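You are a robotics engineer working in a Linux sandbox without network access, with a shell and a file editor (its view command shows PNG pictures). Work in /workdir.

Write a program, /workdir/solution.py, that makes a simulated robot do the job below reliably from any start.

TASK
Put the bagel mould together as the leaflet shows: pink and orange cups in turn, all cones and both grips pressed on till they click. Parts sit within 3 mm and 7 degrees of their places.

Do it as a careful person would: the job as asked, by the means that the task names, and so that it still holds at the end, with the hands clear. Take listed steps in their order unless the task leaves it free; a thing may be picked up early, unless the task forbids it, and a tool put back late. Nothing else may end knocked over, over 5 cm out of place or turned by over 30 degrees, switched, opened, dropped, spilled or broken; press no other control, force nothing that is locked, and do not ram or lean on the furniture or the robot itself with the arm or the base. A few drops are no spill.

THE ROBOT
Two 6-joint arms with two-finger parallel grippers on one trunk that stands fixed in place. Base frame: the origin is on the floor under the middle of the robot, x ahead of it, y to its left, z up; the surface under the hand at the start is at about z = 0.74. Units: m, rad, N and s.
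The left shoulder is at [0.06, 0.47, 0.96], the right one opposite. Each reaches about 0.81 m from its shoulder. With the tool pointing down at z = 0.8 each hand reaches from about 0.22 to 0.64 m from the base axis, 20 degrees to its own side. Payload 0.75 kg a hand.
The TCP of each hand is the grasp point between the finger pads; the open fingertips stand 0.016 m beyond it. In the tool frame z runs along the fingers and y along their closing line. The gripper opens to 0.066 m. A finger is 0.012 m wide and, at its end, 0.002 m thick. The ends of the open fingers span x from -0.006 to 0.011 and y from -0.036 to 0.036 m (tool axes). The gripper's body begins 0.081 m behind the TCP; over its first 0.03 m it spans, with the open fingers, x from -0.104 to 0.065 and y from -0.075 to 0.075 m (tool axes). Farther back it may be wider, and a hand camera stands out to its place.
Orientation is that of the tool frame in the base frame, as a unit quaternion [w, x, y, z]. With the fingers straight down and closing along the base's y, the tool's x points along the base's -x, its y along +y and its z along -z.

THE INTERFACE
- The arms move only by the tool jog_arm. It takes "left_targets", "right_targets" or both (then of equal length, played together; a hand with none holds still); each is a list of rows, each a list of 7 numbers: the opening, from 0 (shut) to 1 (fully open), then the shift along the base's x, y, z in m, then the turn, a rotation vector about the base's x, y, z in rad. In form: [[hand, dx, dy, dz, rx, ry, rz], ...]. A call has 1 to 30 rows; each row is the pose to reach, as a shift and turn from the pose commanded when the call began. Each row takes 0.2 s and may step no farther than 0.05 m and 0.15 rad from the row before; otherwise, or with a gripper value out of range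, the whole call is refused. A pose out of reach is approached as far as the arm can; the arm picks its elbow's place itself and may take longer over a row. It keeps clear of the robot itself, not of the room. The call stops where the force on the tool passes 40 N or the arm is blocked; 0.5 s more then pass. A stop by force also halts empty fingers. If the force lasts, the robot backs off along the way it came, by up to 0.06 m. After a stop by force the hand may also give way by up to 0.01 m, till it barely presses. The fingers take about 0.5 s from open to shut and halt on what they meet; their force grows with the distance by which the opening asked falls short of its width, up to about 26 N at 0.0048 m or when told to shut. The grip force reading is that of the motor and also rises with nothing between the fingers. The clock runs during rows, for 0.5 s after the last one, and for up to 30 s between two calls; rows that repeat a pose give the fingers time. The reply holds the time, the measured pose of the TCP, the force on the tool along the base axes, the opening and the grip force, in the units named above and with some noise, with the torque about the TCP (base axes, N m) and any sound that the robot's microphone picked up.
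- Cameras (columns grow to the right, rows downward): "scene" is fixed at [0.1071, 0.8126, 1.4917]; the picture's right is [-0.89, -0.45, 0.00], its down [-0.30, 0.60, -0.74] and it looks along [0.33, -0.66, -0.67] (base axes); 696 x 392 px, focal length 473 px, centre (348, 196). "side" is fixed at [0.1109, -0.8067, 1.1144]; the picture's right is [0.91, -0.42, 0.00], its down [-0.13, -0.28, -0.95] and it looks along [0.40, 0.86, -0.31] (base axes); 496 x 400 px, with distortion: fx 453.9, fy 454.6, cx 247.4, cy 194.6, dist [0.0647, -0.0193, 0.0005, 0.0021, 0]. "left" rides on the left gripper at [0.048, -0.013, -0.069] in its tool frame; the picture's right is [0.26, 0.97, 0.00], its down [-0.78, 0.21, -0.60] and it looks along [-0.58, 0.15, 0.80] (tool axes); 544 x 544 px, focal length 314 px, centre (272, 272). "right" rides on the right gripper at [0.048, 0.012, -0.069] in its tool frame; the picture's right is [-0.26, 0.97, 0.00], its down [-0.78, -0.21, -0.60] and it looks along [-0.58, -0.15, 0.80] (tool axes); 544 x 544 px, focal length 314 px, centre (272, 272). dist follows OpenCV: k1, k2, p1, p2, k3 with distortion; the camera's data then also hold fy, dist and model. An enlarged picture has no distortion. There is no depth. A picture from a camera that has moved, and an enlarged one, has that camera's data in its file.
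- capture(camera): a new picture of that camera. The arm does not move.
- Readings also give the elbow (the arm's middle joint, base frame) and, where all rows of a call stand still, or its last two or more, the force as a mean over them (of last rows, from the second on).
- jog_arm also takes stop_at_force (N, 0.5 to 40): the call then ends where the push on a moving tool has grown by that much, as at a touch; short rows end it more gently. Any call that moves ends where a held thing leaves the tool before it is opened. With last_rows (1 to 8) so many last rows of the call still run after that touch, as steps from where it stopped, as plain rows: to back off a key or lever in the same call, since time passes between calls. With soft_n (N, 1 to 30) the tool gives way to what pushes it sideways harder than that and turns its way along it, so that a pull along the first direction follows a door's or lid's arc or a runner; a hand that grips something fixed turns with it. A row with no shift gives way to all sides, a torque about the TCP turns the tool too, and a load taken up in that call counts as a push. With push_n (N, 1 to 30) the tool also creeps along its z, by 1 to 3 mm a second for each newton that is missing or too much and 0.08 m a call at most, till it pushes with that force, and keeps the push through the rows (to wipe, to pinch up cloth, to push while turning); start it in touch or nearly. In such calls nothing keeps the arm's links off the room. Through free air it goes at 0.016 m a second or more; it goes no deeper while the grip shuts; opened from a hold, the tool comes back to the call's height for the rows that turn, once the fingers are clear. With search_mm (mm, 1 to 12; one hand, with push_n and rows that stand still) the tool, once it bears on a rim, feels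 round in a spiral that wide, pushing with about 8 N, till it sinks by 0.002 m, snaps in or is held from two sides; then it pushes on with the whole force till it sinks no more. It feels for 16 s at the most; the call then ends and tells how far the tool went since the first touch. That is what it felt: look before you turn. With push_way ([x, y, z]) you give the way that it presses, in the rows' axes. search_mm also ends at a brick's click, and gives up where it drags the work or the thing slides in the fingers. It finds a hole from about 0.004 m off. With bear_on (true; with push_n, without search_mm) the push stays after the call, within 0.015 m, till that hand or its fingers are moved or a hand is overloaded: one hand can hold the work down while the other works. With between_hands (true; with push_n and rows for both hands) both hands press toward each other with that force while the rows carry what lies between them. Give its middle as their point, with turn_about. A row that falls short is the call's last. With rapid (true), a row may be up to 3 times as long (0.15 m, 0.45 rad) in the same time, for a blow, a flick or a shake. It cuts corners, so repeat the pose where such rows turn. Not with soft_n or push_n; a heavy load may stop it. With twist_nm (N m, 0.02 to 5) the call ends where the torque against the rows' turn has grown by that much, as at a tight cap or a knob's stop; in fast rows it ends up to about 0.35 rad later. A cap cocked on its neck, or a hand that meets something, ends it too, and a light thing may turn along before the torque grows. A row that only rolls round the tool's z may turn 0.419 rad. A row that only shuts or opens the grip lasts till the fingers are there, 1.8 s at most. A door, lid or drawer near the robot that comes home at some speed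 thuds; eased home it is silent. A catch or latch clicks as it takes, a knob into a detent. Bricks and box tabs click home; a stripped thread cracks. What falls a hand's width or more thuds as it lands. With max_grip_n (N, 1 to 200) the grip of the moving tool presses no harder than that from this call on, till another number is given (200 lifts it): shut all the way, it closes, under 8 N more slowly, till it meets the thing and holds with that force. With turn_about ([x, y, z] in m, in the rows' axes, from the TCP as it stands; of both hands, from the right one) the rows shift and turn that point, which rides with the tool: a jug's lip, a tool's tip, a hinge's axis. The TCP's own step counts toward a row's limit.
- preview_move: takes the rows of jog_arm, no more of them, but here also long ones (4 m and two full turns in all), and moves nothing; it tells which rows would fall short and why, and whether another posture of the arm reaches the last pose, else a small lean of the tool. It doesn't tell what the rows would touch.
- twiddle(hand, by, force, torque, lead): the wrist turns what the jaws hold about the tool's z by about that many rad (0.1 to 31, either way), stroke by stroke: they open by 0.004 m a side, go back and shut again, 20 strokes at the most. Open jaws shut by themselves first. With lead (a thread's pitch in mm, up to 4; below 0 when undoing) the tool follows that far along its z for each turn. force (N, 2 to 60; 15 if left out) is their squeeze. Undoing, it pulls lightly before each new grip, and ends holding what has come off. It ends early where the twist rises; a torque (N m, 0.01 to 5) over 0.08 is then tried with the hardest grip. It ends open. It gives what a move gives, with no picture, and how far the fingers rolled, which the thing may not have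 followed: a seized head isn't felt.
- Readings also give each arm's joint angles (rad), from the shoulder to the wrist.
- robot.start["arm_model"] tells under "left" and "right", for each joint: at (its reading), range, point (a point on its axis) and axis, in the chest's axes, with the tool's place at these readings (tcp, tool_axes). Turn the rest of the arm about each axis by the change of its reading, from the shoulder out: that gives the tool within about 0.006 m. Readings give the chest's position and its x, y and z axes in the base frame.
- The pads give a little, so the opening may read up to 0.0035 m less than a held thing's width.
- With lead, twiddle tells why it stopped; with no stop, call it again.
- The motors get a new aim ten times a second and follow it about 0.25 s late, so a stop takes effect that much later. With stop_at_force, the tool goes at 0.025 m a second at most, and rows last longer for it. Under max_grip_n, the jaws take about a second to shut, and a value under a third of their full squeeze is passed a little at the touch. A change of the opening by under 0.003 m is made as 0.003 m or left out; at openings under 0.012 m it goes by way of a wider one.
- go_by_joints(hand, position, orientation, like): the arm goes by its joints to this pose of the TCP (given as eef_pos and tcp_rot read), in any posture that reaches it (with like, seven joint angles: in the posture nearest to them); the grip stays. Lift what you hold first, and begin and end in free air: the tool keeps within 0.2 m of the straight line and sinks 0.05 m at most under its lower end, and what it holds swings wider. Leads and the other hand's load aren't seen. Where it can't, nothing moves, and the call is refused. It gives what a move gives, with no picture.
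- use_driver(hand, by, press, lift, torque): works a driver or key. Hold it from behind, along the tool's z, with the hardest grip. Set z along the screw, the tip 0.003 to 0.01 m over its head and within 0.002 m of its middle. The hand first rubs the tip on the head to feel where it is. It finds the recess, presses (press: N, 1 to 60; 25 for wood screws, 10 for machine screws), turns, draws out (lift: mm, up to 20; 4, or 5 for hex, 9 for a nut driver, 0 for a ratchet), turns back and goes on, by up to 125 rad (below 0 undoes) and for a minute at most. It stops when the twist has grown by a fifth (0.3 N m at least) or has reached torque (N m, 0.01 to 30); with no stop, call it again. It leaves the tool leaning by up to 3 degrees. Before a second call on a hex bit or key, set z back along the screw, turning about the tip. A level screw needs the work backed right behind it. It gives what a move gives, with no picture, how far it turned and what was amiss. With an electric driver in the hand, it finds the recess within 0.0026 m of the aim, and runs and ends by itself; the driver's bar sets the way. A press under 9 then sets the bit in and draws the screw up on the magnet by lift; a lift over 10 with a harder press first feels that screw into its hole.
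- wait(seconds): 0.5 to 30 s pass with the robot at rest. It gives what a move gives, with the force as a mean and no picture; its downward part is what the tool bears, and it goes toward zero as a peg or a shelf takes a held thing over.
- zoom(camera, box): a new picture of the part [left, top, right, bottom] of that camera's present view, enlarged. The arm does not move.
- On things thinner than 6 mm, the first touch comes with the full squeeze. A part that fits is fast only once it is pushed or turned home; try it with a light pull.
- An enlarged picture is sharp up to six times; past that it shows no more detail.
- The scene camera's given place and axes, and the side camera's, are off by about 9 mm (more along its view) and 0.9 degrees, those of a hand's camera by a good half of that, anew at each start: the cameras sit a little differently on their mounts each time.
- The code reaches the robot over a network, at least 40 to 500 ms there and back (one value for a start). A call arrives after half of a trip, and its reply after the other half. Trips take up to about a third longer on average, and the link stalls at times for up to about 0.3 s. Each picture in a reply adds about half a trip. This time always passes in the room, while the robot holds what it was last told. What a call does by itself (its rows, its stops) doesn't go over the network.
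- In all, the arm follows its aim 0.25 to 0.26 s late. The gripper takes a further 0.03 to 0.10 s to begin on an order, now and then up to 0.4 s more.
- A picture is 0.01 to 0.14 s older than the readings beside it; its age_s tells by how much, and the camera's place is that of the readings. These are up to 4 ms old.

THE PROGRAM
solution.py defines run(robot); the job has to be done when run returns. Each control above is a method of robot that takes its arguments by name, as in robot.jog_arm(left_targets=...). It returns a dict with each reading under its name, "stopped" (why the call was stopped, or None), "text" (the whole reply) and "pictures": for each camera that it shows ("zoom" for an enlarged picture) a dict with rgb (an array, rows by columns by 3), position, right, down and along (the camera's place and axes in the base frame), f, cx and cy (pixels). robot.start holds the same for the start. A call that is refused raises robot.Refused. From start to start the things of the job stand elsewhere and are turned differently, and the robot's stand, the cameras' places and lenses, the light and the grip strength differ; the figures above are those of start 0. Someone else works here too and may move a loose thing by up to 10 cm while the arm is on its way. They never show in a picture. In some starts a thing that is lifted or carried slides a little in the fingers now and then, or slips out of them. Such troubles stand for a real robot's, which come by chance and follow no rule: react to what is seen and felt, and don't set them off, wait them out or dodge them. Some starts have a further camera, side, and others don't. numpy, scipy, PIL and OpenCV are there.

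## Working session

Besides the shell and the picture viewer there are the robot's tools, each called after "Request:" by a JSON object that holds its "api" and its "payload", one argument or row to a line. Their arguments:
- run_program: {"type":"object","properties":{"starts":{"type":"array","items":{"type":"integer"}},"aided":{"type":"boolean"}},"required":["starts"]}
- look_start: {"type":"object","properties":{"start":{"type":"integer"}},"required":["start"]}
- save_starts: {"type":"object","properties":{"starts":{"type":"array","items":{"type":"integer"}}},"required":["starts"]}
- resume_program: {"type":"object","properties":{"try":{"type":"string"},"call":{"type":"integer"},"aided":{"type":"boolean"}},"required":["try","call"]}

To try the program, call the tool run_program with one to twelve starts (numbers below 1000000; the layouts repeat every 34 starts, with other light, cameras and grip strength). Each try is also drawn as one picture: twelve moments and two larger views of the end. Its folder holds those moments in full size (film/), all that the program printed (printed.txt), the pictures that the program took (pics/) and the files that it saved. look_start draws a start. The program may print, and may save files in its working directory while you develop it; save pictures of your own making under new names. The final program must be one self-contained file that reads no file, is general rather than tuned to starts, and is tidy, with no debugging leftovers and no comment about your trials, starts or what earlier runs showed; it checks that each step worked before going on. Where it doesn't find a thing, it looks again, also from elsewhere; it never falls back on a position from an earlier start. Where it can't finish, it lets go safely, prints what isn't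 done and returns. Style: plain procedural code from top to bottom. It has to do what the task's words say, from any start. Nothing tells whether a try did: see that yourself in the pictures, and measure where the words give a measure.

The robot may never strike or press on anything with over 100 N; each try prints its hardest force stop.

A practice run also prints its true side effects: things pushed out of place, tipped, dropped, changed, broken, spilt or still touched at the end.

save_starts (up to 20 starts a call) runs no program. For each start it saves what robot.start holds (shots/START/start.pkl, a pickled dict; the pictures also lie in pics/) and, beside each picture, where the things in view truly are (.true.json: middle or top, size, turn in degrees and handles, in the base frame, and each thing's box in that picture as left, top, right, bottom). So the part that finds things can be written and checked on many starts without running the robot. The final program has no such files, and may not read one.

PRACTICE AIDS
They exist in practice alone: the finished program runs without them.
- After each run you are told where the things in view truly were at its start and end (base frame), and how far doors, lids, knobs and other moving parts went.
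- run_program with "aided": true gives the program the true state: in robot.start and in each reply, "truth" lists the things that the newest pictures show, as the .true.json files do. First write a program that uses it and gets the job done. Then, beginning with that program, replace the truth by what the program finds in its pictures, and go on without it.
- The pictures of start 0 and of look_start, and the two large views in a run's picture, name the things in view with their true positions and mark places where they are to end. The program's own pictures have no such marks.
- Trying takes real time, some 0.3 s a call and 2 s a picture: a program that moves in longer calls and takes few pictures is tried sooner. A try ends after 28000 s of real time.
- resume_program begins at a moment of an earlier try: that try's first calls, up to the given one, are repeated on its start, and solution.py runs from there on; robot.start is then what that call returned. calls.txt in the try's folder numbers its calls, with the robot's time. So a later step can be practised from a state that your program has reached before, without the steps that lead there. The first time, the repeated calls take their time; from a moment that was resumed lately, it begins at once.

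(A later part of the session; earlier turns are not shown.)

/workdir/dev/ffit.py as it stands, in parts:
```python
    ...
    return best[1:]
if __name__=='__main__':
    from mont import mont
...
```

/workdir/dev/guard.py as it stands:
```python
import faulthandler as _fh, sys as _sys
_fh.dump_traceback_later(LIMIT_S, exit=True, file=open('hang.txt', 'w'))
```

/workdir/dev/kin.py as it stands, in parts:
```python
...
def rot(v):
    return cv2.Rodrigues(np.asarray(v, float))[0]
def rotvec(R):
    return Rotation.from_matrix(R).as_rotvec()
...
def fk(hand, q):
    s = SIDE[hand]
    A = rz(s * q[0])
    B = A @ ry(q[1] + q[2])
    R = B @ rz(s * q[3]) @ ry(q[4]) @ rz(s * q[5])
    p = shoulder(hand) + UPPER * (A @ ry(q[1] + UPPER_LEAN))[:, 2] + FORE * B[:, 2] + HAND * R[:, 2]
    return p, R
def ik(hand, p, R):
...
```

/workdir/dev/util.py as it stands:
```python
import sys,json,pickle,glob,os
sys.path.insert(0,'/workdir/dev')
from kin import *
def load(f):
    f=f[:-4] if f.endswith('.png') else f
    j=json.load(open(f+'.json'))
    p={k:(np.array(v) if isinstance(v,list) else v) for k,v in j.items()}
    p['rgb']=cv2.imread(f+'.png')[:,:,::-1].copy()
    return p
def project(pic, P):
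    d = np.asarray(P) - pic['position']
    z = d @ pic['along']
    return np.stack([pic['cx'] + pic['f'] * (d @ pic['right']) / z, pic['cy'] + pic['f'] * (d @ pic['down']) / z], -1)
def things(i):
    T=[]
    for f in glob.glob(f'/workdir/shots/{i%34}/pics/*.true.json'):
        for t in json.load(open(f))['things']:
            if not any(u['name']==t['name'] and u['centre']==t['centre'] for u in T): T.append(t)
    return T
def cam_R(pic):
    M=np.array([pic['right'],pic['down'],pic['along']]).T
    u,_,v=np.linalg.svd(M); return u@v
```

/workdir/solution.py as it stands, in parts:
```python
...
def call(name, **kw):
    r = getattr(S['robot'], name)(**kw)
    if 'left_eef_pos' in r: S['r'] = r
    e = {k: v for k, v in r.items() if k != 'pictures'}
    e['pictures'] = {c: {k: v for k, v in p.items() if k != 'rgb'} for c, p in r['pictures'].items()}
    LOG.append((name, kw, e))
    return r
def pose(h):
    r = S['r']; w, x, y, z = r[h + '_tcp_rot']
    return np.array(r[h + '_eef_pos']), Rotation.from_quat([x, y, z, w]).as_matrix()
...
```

```bash
cd /workdir; timeout 100 python3 - <<'E'
import sys; sys.path.insert(0,'dev')
from util import *
np.set_printoptions(linewidth=200,suppress=True)
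L=pickle.load(open('runs/004_start0/log.pkl','rb'))
s=pickle.load(open('shots/0/start.pkl','rb'))
p,R=fk('right',np.delete(s['right_joint angles'],2))
for n,(name,kw,r) in enumerate(L):
    if name=='jog_arm':
        row=np.array(kw['right_targets'][-1]); p=p+row[1:4]; R=rot(row[4:])@R
    if 'right_force' in r and (n<42 or n>64):
        q=np.delete(r['right_joint angles'],2); qc=ik('right',p,R)[0]
        print(n,r['time_s'],(q*1000).round().astype(int),((qc-q)*1000).round().astype(int),r['right_force'],r['right_wrist_torque'])
E
```

```text
0 2.2 [ 443  253 1801    0 1107  874] [  0  -8  -1   0 -11   3] [5.2, 1.4, -1.4] [-0.01, 0.05, -0.02]
1 3.2 [ 438  250 1806    0 1093  871] [  2 -11 -11  -1  -6   7] [2.4, 2.2, -0.8] [-0.07, 0.12, 0.01]
2 4.2 [ 438  248 1798    2 1094  874] [  5 -10 -15  -4   0  10] [-0.9, -0.9, -2.2] [0.0, -0.12, 0.01]
3 5.2 [ 438  248 1796    2 1096  878] [  8 -11 -13  -4   3   8] [0.6, 0.1, -2.5] [0.05, -0.09, 0.01]
4 6.3 [ 440  246 1796    2 1096  880] [  9 -10 -11  -5   4   6] [3.7, 1.6, -1.6] [-0.01, -0.01, 0.02]
6 10.2 [ 429  244 1770   40 1147 -717] [ 11   1   3 -22 -25  10] [-2.3, -1.2, -1.6] [0.09, -0.13, -0.01]
8 12.3 [ 436  244 1777    3 1115 -712] [ 15   4  23 -26 -41  28] [1.2, -0.3, 1.9] [-0.02, 0.1, -0.01]
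9 13.3 [ 442  244 1798   -3 1096 -693] [ 15   8  20 -26 -38  29] [1.3, -0.3, 1.6] [-0.04, 0.14, 0.0]
12 17.7 [ 447  248 1799  -10 1103  883] [  4  26 -14  -3   3  11] [-2.7, -2.3, 0.8] [0.05, -0.15, 0.0]
14 19.2 [ 447  251 1796  -10 1107  885] [  2  28 -19  -3   2   7] [-3.9, -1.5, 0.3] [0.01, -0.13, 0.01]
15 20.2 [ 447  257 1789  -10 1108  885] [  0  28 -20  -3   3   5] [-4.3, -1.5, -0.8] [0.02, -0.1, -0.02]
16 21.2 [ 443  260 1782  -10 1110  883] [  2  30 -21  -3   4   5] [-3.5, -2.5, -0.6] [0.0, -0.13, -0.03]
17 22.3 [ 442  269 1772  -10 1112  881] [  0  26 -19  -3   5   5] [-4.1, -2.0, -1.2] [0.05, -0.09, 0.0]
18 23.3 [ 440  272 1765  -10 1114  880] [  0  28 -20  -3   6   4] [-3.8, -2.0, -1.0] [0.01, -0.09, 0.0]
19 24.4 [ 438  278 1758  -10 1117  876] [  0  28 -21  -3   6   5] [-3.6, -1.7, -0.3] [0.04, -0.14, 0.01]
20 25.5 [ 436  281 1751  -10 1121  874] [  0  30 -23  -3   5   5] [-4.7, -1.3, -1.0] [0.03, -0.15, 0.02]
21 26.6 [ 435  288 1744  -10 1122  873] [ -1  28 -24  -3   6   4] [-3.7, -1.5, -0.7] [0.04, -0.14, 0.03]
22 27.6 [ 435  288 1742  -10 1122  873] [  1  23 -14  -3   4   6] [-1.9, -0.5, 0.8] [0.04, -0.09, 0.0]
23 28.6 [ 435  288 1742  -10 1122  873] [ 3 18 -5 -3  1  8] [0.6, -0.5, 1.1] [0.01, -0.02, -0.01]
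24 29.7 [ 436  288 1749  -10 1122  874] [ 4 12 -4 -3 -2 10] [1.8, 0.2, -0.4] [-0.07, 0.08, 0.02]
25 30.7 [ 436  288 1756  -10 1121  874] [ 6  7 -3 -3 -4 12] [3.6, 1.5, 1.2] [-0.06, 0.14, 0.0]
26 31.7 [ 438  288 1765  -10 1119  878] [ 7  2 -4 -3 -5 10] [3.8, 2.1, -0.3] [-0.08, 0.1, 0.0]
27 32.8 [ 440  288 1772  -10 1117  880] [ 7 -3 -3 -3 -6 10] [3.3, 1.0, -0.6] [-0.11, 0.11, -0.02]
28 33.8 [ 442  286 1780  -10 1115  881] [ 7 -7 -3 -3 -6 11] [4.4, 1.5, -0.1] [-0.05, 0.11, 0.01]
29 34.8 [ 443  286 1787  -10 1114  883] [  8 -12  -2  -3  -8  11] [3.9, 1.7, -0.3] [-0.05, 0.13, 0.02]
30 35.8 [ 443  286 1787  -10 1112  883] [  6  -7 -10  -3  -3   9] [3.3, 1.4, -1.0] [-0.05, 0.07, 0.01]
31 36.8 [ 443  286 1787  -10 1112  883] [  4  -1 -18  -3  -1   7] [1.1, 0.4, -1.4] [-0.01, 0.07, 0.0]
32 37.8 [ 442  284 1780  -10 1112  881] [  3   6 -19  -3   2   7] [-1.5, -1.0, -1.8] [-0.01, -0.05, 0.01]
33 38.8 [ 440  284 1772  -10 1112  880] [  2  11 -19  -3   5   6] [-1.6, -0.6, -1.2] [0.02, -0.11, 0.02]
34 39.9 [ 438  284 1763  -10 1114  878] [  2  16 -18  -3   6   6] [-3.3, -1.8, -0.6] [0.04, -0.12, -0.01]
35 40.9 [ 436  284 1754  -10 1117  876] [  2  22 -17  -3   6   5] [-4.4, -1.0, 0.1] [0.05, -0.13, 0.01]
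36 41.9 [ 435  286 1749  -10 1121  874] [  1  25 -21  -3   5   5] [-3.4, -1.0, -0.1] [0.04, -0.13, 0.01]
37 43.0 [ 435  288 1740  -10 1124  873] [ -1  28 -20  -3   4   4] [-3.9, -1.8, -0.6] [0.03, -0.13, -0.01]
38 44.0 [ 435  291 1735  -10 1126  873] [  4  28 -19  -3   4   9] [-3.8, -2.3, -0.6] [0.08, -0.12, 0.02]
39 45.0 [ 436  293 1731  -10 1127  874] [  7  28 -19  -3   4  12] [-4.2, -2.9, -0.4] [0.02, -0.09, 0.0]
40 46.1 [ 442  297 1728  -10 1127  880] [  5  27 -20  -3   6  10] [-4.2, -1.8, 0.2] [0.06, -0.12, 0.0]
41 47.1 [ 443  298 1726  -10 1129  883] [  8  28 -22  -3   5  11] [-4.5, -2.3, -0.8] [0.05, -0.14, 0.01]
65 72.1 [ 464  314 1698  -10 1155  902] [  4  11 -22  -2   9   9] [-2.7, -1.3, -1.4] [0.04, -0.15, 0.0]
66 73.1 [ 464  314 1691  -10 1166  902] [  4   9 -18  -2   3   9] [-2.6, -0.6, -1.1] [0.05, -0.11, 0.02]
67 74.2 [ 464  314 1689  -10 1168  902] [  4   6 -19  -2   7   8] [-0.9, -0.8, -0.8] [0.05, -0.13, 0.01]
68 75.2 [ 464  312 1689   -9 1175  902] [  4   5 -22  -3   6   8] [-0.8, 0.0, -2.0] [0.08, -0.13, -0.01]
69 76.2 [ 464  312 1679   -9 1182  902] [  4   3 -15  -3   5   8] [-1.7, -1.4, -1.4] [0.02, -0.12, -0.01]
70 77.3 [ 464  312 1679   -9 1182  902] [  4   5 -12  -3  -1   8] [0.1, 0.4, -2.0] [-0.03, -0.02, -0.01]
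71 78.3 [ 464  312 1679   -9 1178  902] [ 4  8 -9 -3 -3  8] [1.7, 0.3, 0.5] [-0.08, 0.13, 0.0]
72 79.3 [ 464  312 1679   -9 1175  902] [ 4 11 -6 -3 -6  9] [0.7, 0.1, 1.1] [-0.09, 0.11, -0.01]
73 80.3 [ 464  312 1679   -9 1171  902] [ 4 13 -3 -3 -7  9] [0.6, -0.6, 1.3] [-0.06, 0.09, -0.02]
74 81.3 [ 464  312 1682   -9 1164  902] [ 4 16 -3 -3 -6  9] [1.9, 1.5, 0.9] [-0.05, 0.13, 0.02]
75 82.4 [ 464  312 1684   -9 1157  902] [ 4 19 -2 -3 -5  9] [1.0, 0.0, 2.2] [-0.06, 0.14, 0.03]
76 83.4 [ 464  312 1689   -9 1150  902] [ 4 22 -4 -3 -4  9] [0.5, 0.5, 2.0] [-0.05, 0.11, 0.0]
77 84.5 [ 464  314 1691   -9 1147  902] [ 4 23 -3 -4 -6  9] [0.2, 0.4, 1.4] [-0.06, 0.12, 0.02]
78 85.5 [ 466  314 1693   -9 1145  902] [ 2 20 -8 -3  1  9] [-0.2, -1.0, 0.7] [0.02, -0.03, -0.03]
79 86.5 [ 466  314 1693   -9 1147  902] [  2  17 -11  -3   5   9] [-1.1, -0.7, 0.6] [0.09, -0.14, -0.02]
80 87.6 [ 466  314 1693   -9 1154  902] [  2  14 -14  -3   4   9] [-2.0, -1.4, 0.5] [0.06, -0.16, -0.01]
81 88.6 [ 466  314 1693   -9 1157  902] [  2  11 -17  -3   7   9] [-2.1, -1.2, -0.7] [0.11, -0.16, 0.02]
82 89.7 [ 466  314 1689   -9 1164  902] [  2   9 -16  -3   5   9] [-2.7, -1.5, -1.2] [0.06, -0.13, 0.02]
83 90.7 [ 466  314 1688   -9 1169  902] [  2   6 -18  -3   6   8] [-2.0, -0.4, -1.4] [0.04, -0.11, 0.02]
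84 91.7 [ 466  314 1686   -9 1176  902] [  2   3 -19  -3   5   8] [-1.8, -0.5, -2.0] [0.07, -0.09, -0.01]
85 92.8 [ 466  314 1682   -9 1180  902] [  2   1 -18  -3   7   8] [-1.5, -0.8, -1.7] [0.04, -0.11, 0.02]
86 94.6 [ 466  312 1682   -9 1180  902] [  2   3 -18  -3   7   8] [-0.9, -1.0, -2.4] [0.06, -0.1, -0.03]
87 96.4 [ 466  312 1681   -9 1182  902] [  2   3 -17  -3   5   8] [-0.4, -1.0, -1.4] [0.05, -0.09, -0.03]
88 98.3 [ 466  312 1679   -9 1182  902] [  2   3 -15  -3   5   8] [-0.3, 0.3, -1.6] [0.04, -0.12, 0.02]
```

```bash
cd /workdir; grep -ho '{"name": "leaflet"[^}]*}' shots/*/pics/*.true.json | sort -u | head -5
cat > dev/p1_arm.py <<'E'
"""Puts the bagel mould together: pink cups, orange cups, cones, grips."""
import cv2
import numpy as np
from scipy import ndimage
from scipy.optimize import least_squares
from scipy.spatial.transform import Rotation

TABLE = 0.74
UP = np.array([0.0, 0.0, 1.0])
SIDE = {"left": -1.0, "right": 1.0}
OTHER = {"left": "right", "right": "left"}

# The arm: link lengths, the joint ranges that are used, and each joint's dead band.
UPPER_ARM, ELBOW_OFFSET, FOREARM, HAND = 0.30594, 0.1974, 0.300, 0.1998
JOINT_LOW = np.array([-1.2, -1.0, 0.50, -2.6, 0.22, -2.96])
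JOINT_HIGH = np.array([1.9, 1.15, 2.75, 2.6, 2.0, 2.96])
DEAD_BAND = np.array([0.004, 0.016, 0.008, 0.010, 0.005, 0.004])
FULL_GAP = 0.066

link = {}
arms = {}
world = {}


# ---------------------------------------------------------------- geometry

def unit(v):
    return v / np.linalg.norm(v)


def wrap(angle):
    return (angle + np.pi) % (2 * np.pi) - np.pi


def turn(vector):
    return cv2.Rodrigues(np.array(vector, float))[0]


def turn_of(matrix):
    return Rotation.from_matrix(matrix).as_rotvec()


def about_z(angle):
    c, s = np.cos(angle), np.sin(angle)
    return np.array([[c, -s, 0.0], [s, c, 0.0], [0.0, 0.0, 1.0]])


def about_y(angle):
    c, s = np.cos(angle), np.sin(angle)
    return np.array([[c, 0.0, s], [0.0, 1.0, 0.0], [-s, 0.0, c]])


def squared_up(matrix):
    u, _, v = np.linalg.svd(matrix)
    return u @ v


def tool_axes(heading, lean):
    """Closing line level, camera side toward heading; with lean > 0 the fingers point that way too."""
    return about_z(heading + np.pi) @ about_y(np.pi + lean)


# ---------------------------------------------------------------- kinematics

def shoulder(hand):
    return np.array([0.06, -0.47 * SIDE[hand], 0.96])


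def links(hand, q):
    """Elbow, wrist and tool axes at these joint angles."""
    s = SIDE[hand]
    waist = about_z(s * q[0])
    fore = waist @ about_y(q[1] + q[2])
    elbow = shoulder(hand) + UPPER_ARM * (waist @ about_y(q[1] + ELBOW_OFFSET))[:, 2]
    return elbow, elbow + FOREARM * fore[:, 2], fore @ about_z(s * q[3]) @ about_y(q[4]) @ about_z(s * q[5])


def forward(hand, q):
    _, wrist, axes = links(hand, q)
    return wrist + HAND * axes[:, 2], axes


def inverse(hand, place, axes):
    """Joint angles with the elbow up and the wrist bent down, or None out of reach."""
    s = SIDE[hand]
    wrist = place - HAND * axes[:, 2] - shoulder(hand)
    reach = np.linalg.norm(wrist)
    if not 0.1 < reach < UPPER_ARM + FOREARM:
        return None
    bearing = np.arctan2(wrist[1], wrist[0])
    bend = np.arccos((reach ** 2 - UPPER_ARM ** 2 - FOREARM ** 2) / (2 * UPPER_ARM * FOREARM))
    lift = np.arccos(wrist[2] / reach) - np.arctan2(FOREARM * np.sin(bend), UPPER_ARM + FOREARM * np.cos(bend))
    rest = (about_z(bearing) @ about_y(lift + bend)).T @ axes
    return np.array([s * bearing, lift - ELBOW_OFFSET, bend + ELBOW_OFFSET, s * np.arctan2(rest[1, 2], rest[0, 2]),
                     np.arccos(np.clip(rest[2, 2], -1, 1)), s * np.arctan2(rest[2, 1], -rest[2, 0])])


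def jacobian(hand, q):
    place, axes = forward(hand, q)
    moved = [forward(hand, q + 1e-5 * e) for e in np.eye(6)]
    return np.array([np.r_[p - place, turn_of(a @ axes.T)] for p, a in moved]).T / 1e-5


def tool_pose(hand, q=None):
    """Where the fingers truly are, by the calibration."""
    arm = arms[hand]
    place, axes = forward(hand, (arm["q"] if q is None else q) + arm["offsets"])
    return place + axes @ arm["tool_shift"], axes


def joints_for(hand, place, axes):
    """The readings at which the fingers truly have this pose, or None outside the joint ranges."""
    arm = arms[hand]
    q = inverse(hand, place - axes @ arm["tool_shift"], axes)
    if q is None:
        return None
    q = q - arm["offsets"]
    return q if np.all(q > JOINT_LOW) and np.all(q < JOINT_HIGH) else None


# ---------------------------------------------------------------- moving

def take_readings(reply):
    link["reply"] = reply
    for hand, arm in arms.items():
        q = np.delete(np.array(reply[hand + "_joint angles"], float), 2)
        w, x, y, z = reply[hand + "_tcp_rot"]
        arm["q"] = refined_joints(hand, q, np.array(reply[hand + "_eef_pos"]), Rotation.from_quat([x, y, z, w]).as_matrix())
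        arm["gap"] = reply[hand + "_finger_gap"]


def refined_joints(hand, q, place, axes):
    """The joint readings are coarse; the pose reading sharpens them."""
    at, at_axes = forward(hand, q)
    weight = np.array([5, 5, 5, 1, 1, 1.0])
    rows = np.vstack([jacobian(hand, q) * weight[:, None], 0.15 * np.eye(6)])
    miss = np.r_[np.r_[place - at, turn_of(axes @ at_axes.T)] * weight, np.zeros(6)]
    return q + np.linalg.lstsq(rows, miss, rcond=None)[0]


def jog(hand, rows, **options):
    reply = link["robot"].jog_arm(**{hand + "_targets": [[float(v) for v in row] for row in rows]}, **options)
    take_readings(reply)
    return reply


def row_lengths(hand, a, b):
    (p, m), (q, n) = forward(hand, a), forward(hand, b)
    return max(np.linalg.norm(p - q) / 0.04, np.linalg.norm(turn_of(m @ n.T)) / 0.125)


def drive(hand, waypoints, pace=1.0, **options):
    """Follows straight lines in joint space, leading each joint by its dead band. False if it was stopped."""
    arm = arms[hand]
    start, lead = arm["q"], arm["lead"]
    aims = [start + lead]
    for goal in waypoints:
        lead = np.where(abs(goal - start) > 4e-4, np.sign(goal - start) * arm["band"], lead)
        fine = np.linspace(aims[-1], goal + lead, 9)
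        count = int(8 * max(row_lengths(hand, a, b) for a, b in zip(fine, fine[1:])) / pace) + 1
        aims += list(np.linspace(aims[-1], goal + lead, count + 1)[1:])
        start = goal
    if row_lengths(hand, aims[-2], aims[-1]) > 0.35:
        aims.insert(-1, 0.25 * aims[-2] + 0.75 * aims[-1])
    for first in range(0, len(aims) - 1, 30):
        place, axes = forward(hand, aims[first])
        poses = [forward(hand, q) for q in aims[first + 1:first + 31]]
        if jog(hand, [[arm["opening"], *(p - place), *turn_of(a @ axes.T)] for p, a in poses], **options)["stopped"]:
            arm["lead"] = np.zeros(6)
            return False
    arm["lead"] = lead
    return True


def set_gap(hand, gap, **options):
    arms[hand]["opening"] = min(1.0, gap / FULL_GAP)
    return jog(hand, [[arms[hand]["opening"], 0, 0, 0, 0, 0, 0]], **options)
E
cat > dev/devtools.py <<'E'
import pickle as _pk, time as _tm
LOG = []
class _Spy:
    def __init__(self, robot):
        self._r = robot; self.start = robot.start; self.Refused = robot.Refused; self.n = 0
    def __getattr__(self, name):
        f = getattr(self._r, name)
        def g(**kw):
            t = _tm.time(); r = f(**kw); self.n += 1
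            e = {k: v for k, v in r.items() if k != 'pictures'}
            e['pictures'] = {c: {k: v for k, v in p.items() if k != 'rgb'} for c, p in r['pictures'].items()}
            e['real'] = _tm.time() - t
            LOG.append((name, kw, e))
            return r
        return g
_run = run
def run(robot):
    t = _tm.time(); spy = _Spy(robot)
    try:
        _run(spy)
    finally:
        _pk.dump(LOG, open('log.pkl', 'wb'))
        print('real', round(_tm.time() - t), 'in calls', round(sum(e[2]['real'] for e in LOG)), 'calls', len(LOG), 'cpu', round(_tm.process_time()))
E
cat > dev/mock.py <<'E'
# a stand-in robot: checks row limits and that a program ends; pictures are the start's
import sys,pickle,os,numpy as np,importlib.util
sys.path.insert(0,'/workdir/dev')
import kin
from util import things
from scipy.spatial.transform import Rotation
class Robot:
    class Refused(Exception): pass
    def __init__(s,i):
        s.start=pickle.load(open(f'/workdir/shots/{i}/start.pkl','rb')); s.start['truth']=things(i); s.r=dict(s.start)
        s.P={h:kin.fk(h,np.delete(s.start[h+'_joint angles'],2)) for h in kin.SIDE}; s.n=0
    def reply(s): s.n+=1; return dict(s.r,pictures={})
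    def jog_arm(s,left_targets=None,right_targets=None,**k):
        for h,rows in (('left',left_targets),('right',right_targets)):
            if rows is None: continue
            a=np.vstack([np.zeros(7),rows]); assert 1<=len(rows)<=30
            for u,v in zip(a,a[1:]):
                assert np.linalg.norm(u[1:4]-v[1:4])<=.05 and np.linalg.norm(kin.rotvec(kin.rot(u[4:])@kin.rot(v[4:]).T))<=.15,(u,v)
            p,R=s.P[h]; p=p+a[-1,1:4]; R=kin.rot(a[-1,4:])@R; s.P[h]=(p,R)
            q=[q for q in kin.ik(h,p,R) if q[4]>0][0]
            s.r[h+'_joint angles']=list(np.insert(q,2,0)); s.r[h+'_eef_pos']=list(p); s.r[h+'_tcp_rot']=list(np.roll(Rotation.from_matrix(R).as_quat(),1)); s.r[h+'_finger_gap']=a[-1,0]*.066
        return s.reply()
    def wait(s,**k): return s.reply()
    def capture(s,camera): s.n+=1; return dict(stopped=None,text='',pictures={camera:s.start['pictures'][camera]})
    def zoom(s,camera,box): s.n+=1; return dict(stopped=None,text='',pictures={'zoom':s.start['pictures'][camera]})
if __name__=='__main__':
    os.makedirs('/tmp/mock',exist_ok=True); os.chdir('/tmp/mock')
    spec=importlib.util.spec_from_file_location('sol','/workdir/solution.py'); m=importlib.util.module_from_spec(spec); spec.loader.exec_module(m)
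    for i in sys.argv[1:]:
        r=Robot(int(i)); m.run(r); print('mock calls',r.n)
E
cat > dev/build.sh <<'E'
#!/bin/bash
# build.sh LIMIT files...
cd /workdir/dev; L=$1; shift
cat "$@" > ../solution.py; { echo "LIMIT_S=$L"; cat guard.py devtools.py; } >> ../solution.py
E
chmod +x dev/build.sh
cat > dev/e3.py <<'E'
def low(hand,q):
    p,R=tool_pose(hand,q)
    return p+np.array([[0,.036,.016],[0,-.036,.016],[.066,0,-.075],[-.11,.02,-.095],[-.11,-.02,-.095]])@R.T
def run(robot):
    link['robot']=robot
    for h in SIDE: arms[h]=dict(offsets=np.zeros(6),tool_shift=np.zeros(3),lead=np.zeros(6),band=DEAD_BAND.copy(),opening=1.0)
    take_readings(robot.start)
    T=robot.start['truth']; T=T['things'] if isinstance(T,dict) else T
    c=np.array([t for t in T if t['name']=='mould frame'][0]['centre'])
    rng=np.random.default_rng(2)
    def miss(h,q):
        return ((tool_pose(h)[0]-tool_pose(h,q)[0])*1000).round(1)
    for h in SIDE:
        s=SIDE[h]
        drive(h,[joints_for(h,np.array([.42,-.45*s,.95]),tool_axes(np.pi,0))])
        for g in (.066,.044,.022,.012):
            set_gap(h,g); robot.zoom(camera=h,box=[120,110,424,414])
        set_gap(h,.066)
    for h in SIDE:
        s=SIDE[h]; n=0
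        for _ in range(20000):
            p=c+[rng.uniform(-.2,.03),-s*rng.uniform(-.05,.2),rng.uniform(.06,.16)]
            R=tool_axes(rng.uniform(-np.pi,np.pi),rng.uniform(-.5,.65))
            q=joints_for(h,p,R)
            if q is None: continue
            cam=p+R@[.048,.012*s,-.069]; al=R@[-.58,-.15*s,.8]; dn=R@[-.78,-.21*s,-.6]
            d=unit(c-cam)
            if d@al<np.cos(.5) or d@dn>0.1: continue
            pts=np.vstack([low(h,arms[h]['q']+(q-arms[h]['q'])*t) for t in np.linspace(.1,1,15)])
            if pts[:,2].min()<0.81 or pts[:,0].max()>c[0]+0.12: continue
            drive(h,[q]); out=[miss(h,q)]
            for k in range(2):
                drive(h,[q]); out.append(miss(h,q))
            robot.capture(camera=h)
            print(h,q.round(2),*out)
            n+=1
            if n==10: break
        drive(h,[joints_for(h,np.array([.42,-.45*s,.95]),tool_axes(np.pi,0))])
E
dev/build.sh 600 p1_arm.py e3.py; timeout 60 python3 dev/mock.py 6 12 0 | tail -30
```

```text
{"name": "leaflet", "centre": [0.763, -0.003, 0.873], "size": [0.42, 0.193, 0.265], "yaw": -86.0, "tilt": 0, "foot_top_z": [0.74, 1.005], "box": [0, 254, 192, 491]}
{"name": "leaflet", "centre": [0.763, -0.003, 0.873], "size": [0.42, 0.193, 0.265], "yaw": -86.0, "tilt": 0, "foot_top_z": [0.74, 1.005], "box": [229, 320, 544, 544]}
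{"name": "leaflet", "centre": [0.763, -0.003, 0.873], "size": [0.42, 0.193, 0.265], "yaw": -86.0, "tilt": 0, "foot_top_z": [0.74, 1.005], "box": [321, 70, 509, 257]}
{"name": "leaflet", "centre": [0.763, -0.003, 0.873], "size": [0.42, 0.193, 0.265], "yaw": -86.0, "tilt": 0, "foot_top_z": [0.74, 1.005], "box": [409, 55, 589, 235]}
{"name": "leaflet", "centre": [0.776, 0.061, 0.873], "size": [0.42, 0.193, 0.265], "yaw": -88.0, "tilt": 0, "foot_top_z": [0.74, 1.005], "box": [261, 321, 544, 544]}
right [ 0.73  0.35  1.68  0.11  0.81 -0.32] [ 0.7 -1.6 -1.3] [ -1.8   3.9 -11. ] [ 2.  -3.8 11. ]
right [ 1.26  0.55  1.45 -0.36  0.78  0.79] [ -0.2   3.6 -10.9] [ 3.4 -3.9 12.3] [ -3.3   4.2 -12.2]
right [ 1.    0.66  1.22 -0.03  1.15  0.29] [ 0.6 -2.9 -0.9] [-0.4  0.6 12.6] [  0.5  -0.5 -12.7]
right [0.93 0.87 0.88 0.09 0.89 2.95] [ 1.7  0.9 -0.5] [-2.4  0.4 14.6] [  2.6  -0.2 -14.6]
right [ 1.01  0.49  1.42 -0.19  1.06  0.86] [-3.  -2.  12.6] [  2.7   3.5 -11.5] [-2.6 -3.2 11.7]
right [0.95 0.87 1.13 0.25 0.53 2.76] [  3.5   1.6 -12.4] [-4.3  0.6 13.3] [  4.4  -0.2 -13.2]
real 3 in calls 0 calls 198 cpu 4
mock calls 95
left [0.71 0.74 1.   0.18 1.46 1.26] [-1.5 -2.6 -9.3] [ 2.7  2.9 11.6] [ -2.5  -3.  -11.7]
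left [ 0.64  0.54  1.32  0.1   1.18 -0.8 ] [ 5.   6.2 11.5] [ -3.9  -2.2 -16.3] [ 4.4  1.8 16.3]
left [ 0.56  0.79  0.92 -0.17  1.18 -2.55] [  1.8  -0.9 -12. ] [-4.9 -1.1 12.6] [  5.1   1.  -12.6]
left [ 0.6   0.93  0.6   0.02  1.56 -0.44] [-6.3 -6.  -0.5] [ 6.6  6.  -0. ] [-6.6 -6.1 -0. ]
left [ 0.34  0.75  1.15  0.24  1.33 -1.96] [ 3.7  3.3 13.3] [  0.4  -0.6 -13.2] [-0.1  0.4 13.2]
left [ 0.8   0.79  0.94 -0.16  1.35  1.2 ] [ -0.9  -0.2 -12.8] [ 1.9 -1.  17.5] [ -3.    2.  -22.4]
left [ 0.84  0.48  1.46  0.02  1.1  -0.19] [-1.1 -3.7 16.6] [  1.2   4.  -15.8] [-0.9 -4.3 15.6]
left [ 0.59  0.28  2.03 -0.19  0.47  0.4 ] [ 4.3  4.3 -0.6] [-3.  -4.3 -0.3] [3.  4.3 0.2]
left [ 0.91  0.71  1.17 -0.58  1.3  -1.41] [ -1.   -2.9 -10.1] [-0.2  1.4 10.1] [  0.4  -1.6 -10.1]
left [0.67 0.66 1.24 0.12 0.74 2.91] [ 0.6  1.7 12.5] [ -3.2  -0.3 -19.9] [ 3.6 -0.  19.8]
right [ 0.79  0.5   1.53 -0.14  0.81  0.39] [ 2.3  3.7 -8.8] [-0.9 -2.8 11.3] [  1.    3.  -11.2]
right [ 0.96  0.69  1.08 -0.09  1.06  0.29] [-4.2  0.3 -1.7] [ 8.7 -1.7 19.9] [-10.7  -1.2 -25.8]
right [ 0.83  0.69  1.32  0.04  0.7  -0.08] [ 6.9  0.9 19.5] [ -1.9   1.3 -14.2] [ 2.1 -0.9 14.2]
right [ 0.59  0.58  1.39  0.31  0.9  -0.86] [-2.  -0.6 -0.8] [  1.8   1.2 -12.1] [ 0.1 -0.4 12.7]
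right [ 0.85  0.84  1.    0.    0.97 -0.  ] [ -1.6   0.8 -14.1] [ 2.2  0.  14.7] [ -2.    0.3 -14.8]
right [ 0.87  0.9   0.8  -0.37  0.9  -2.48] [1.1 2.4 0.8] [ 3.  -4.7 15.2] [ -2.8   5.  -15.1]
right [ 0.63  0.76  0.95  0.3   1.28 -1.16] [-1.  -3.4 13.7] [  2.3   2.6 -14.1] [-2.  -2.5 14.2]
right [ 0.58  0.47  1.55  0.5   0.85 -1.13] [ 1.9  0.5 -0.5] [2.1 2.2 5. ] [-2.  -2.1 -5.1]
right [ 0.94  0.75  1.09 -0.13  1.21  0.98] [ -1.1   0.9 -12.8] [-0.6 -0.9 12.9] [  1.9   2.8 -12.6]
right [ 0.74  0.98  0.75  0.11  1.   -0.27] [ 0.9 -1.7 -0.8] [-1.5  1.3 14.7] [  1.6  -1.2 -14.7]
real 0 in calls 0 calls 301 cpu 5
mock calls 103
```

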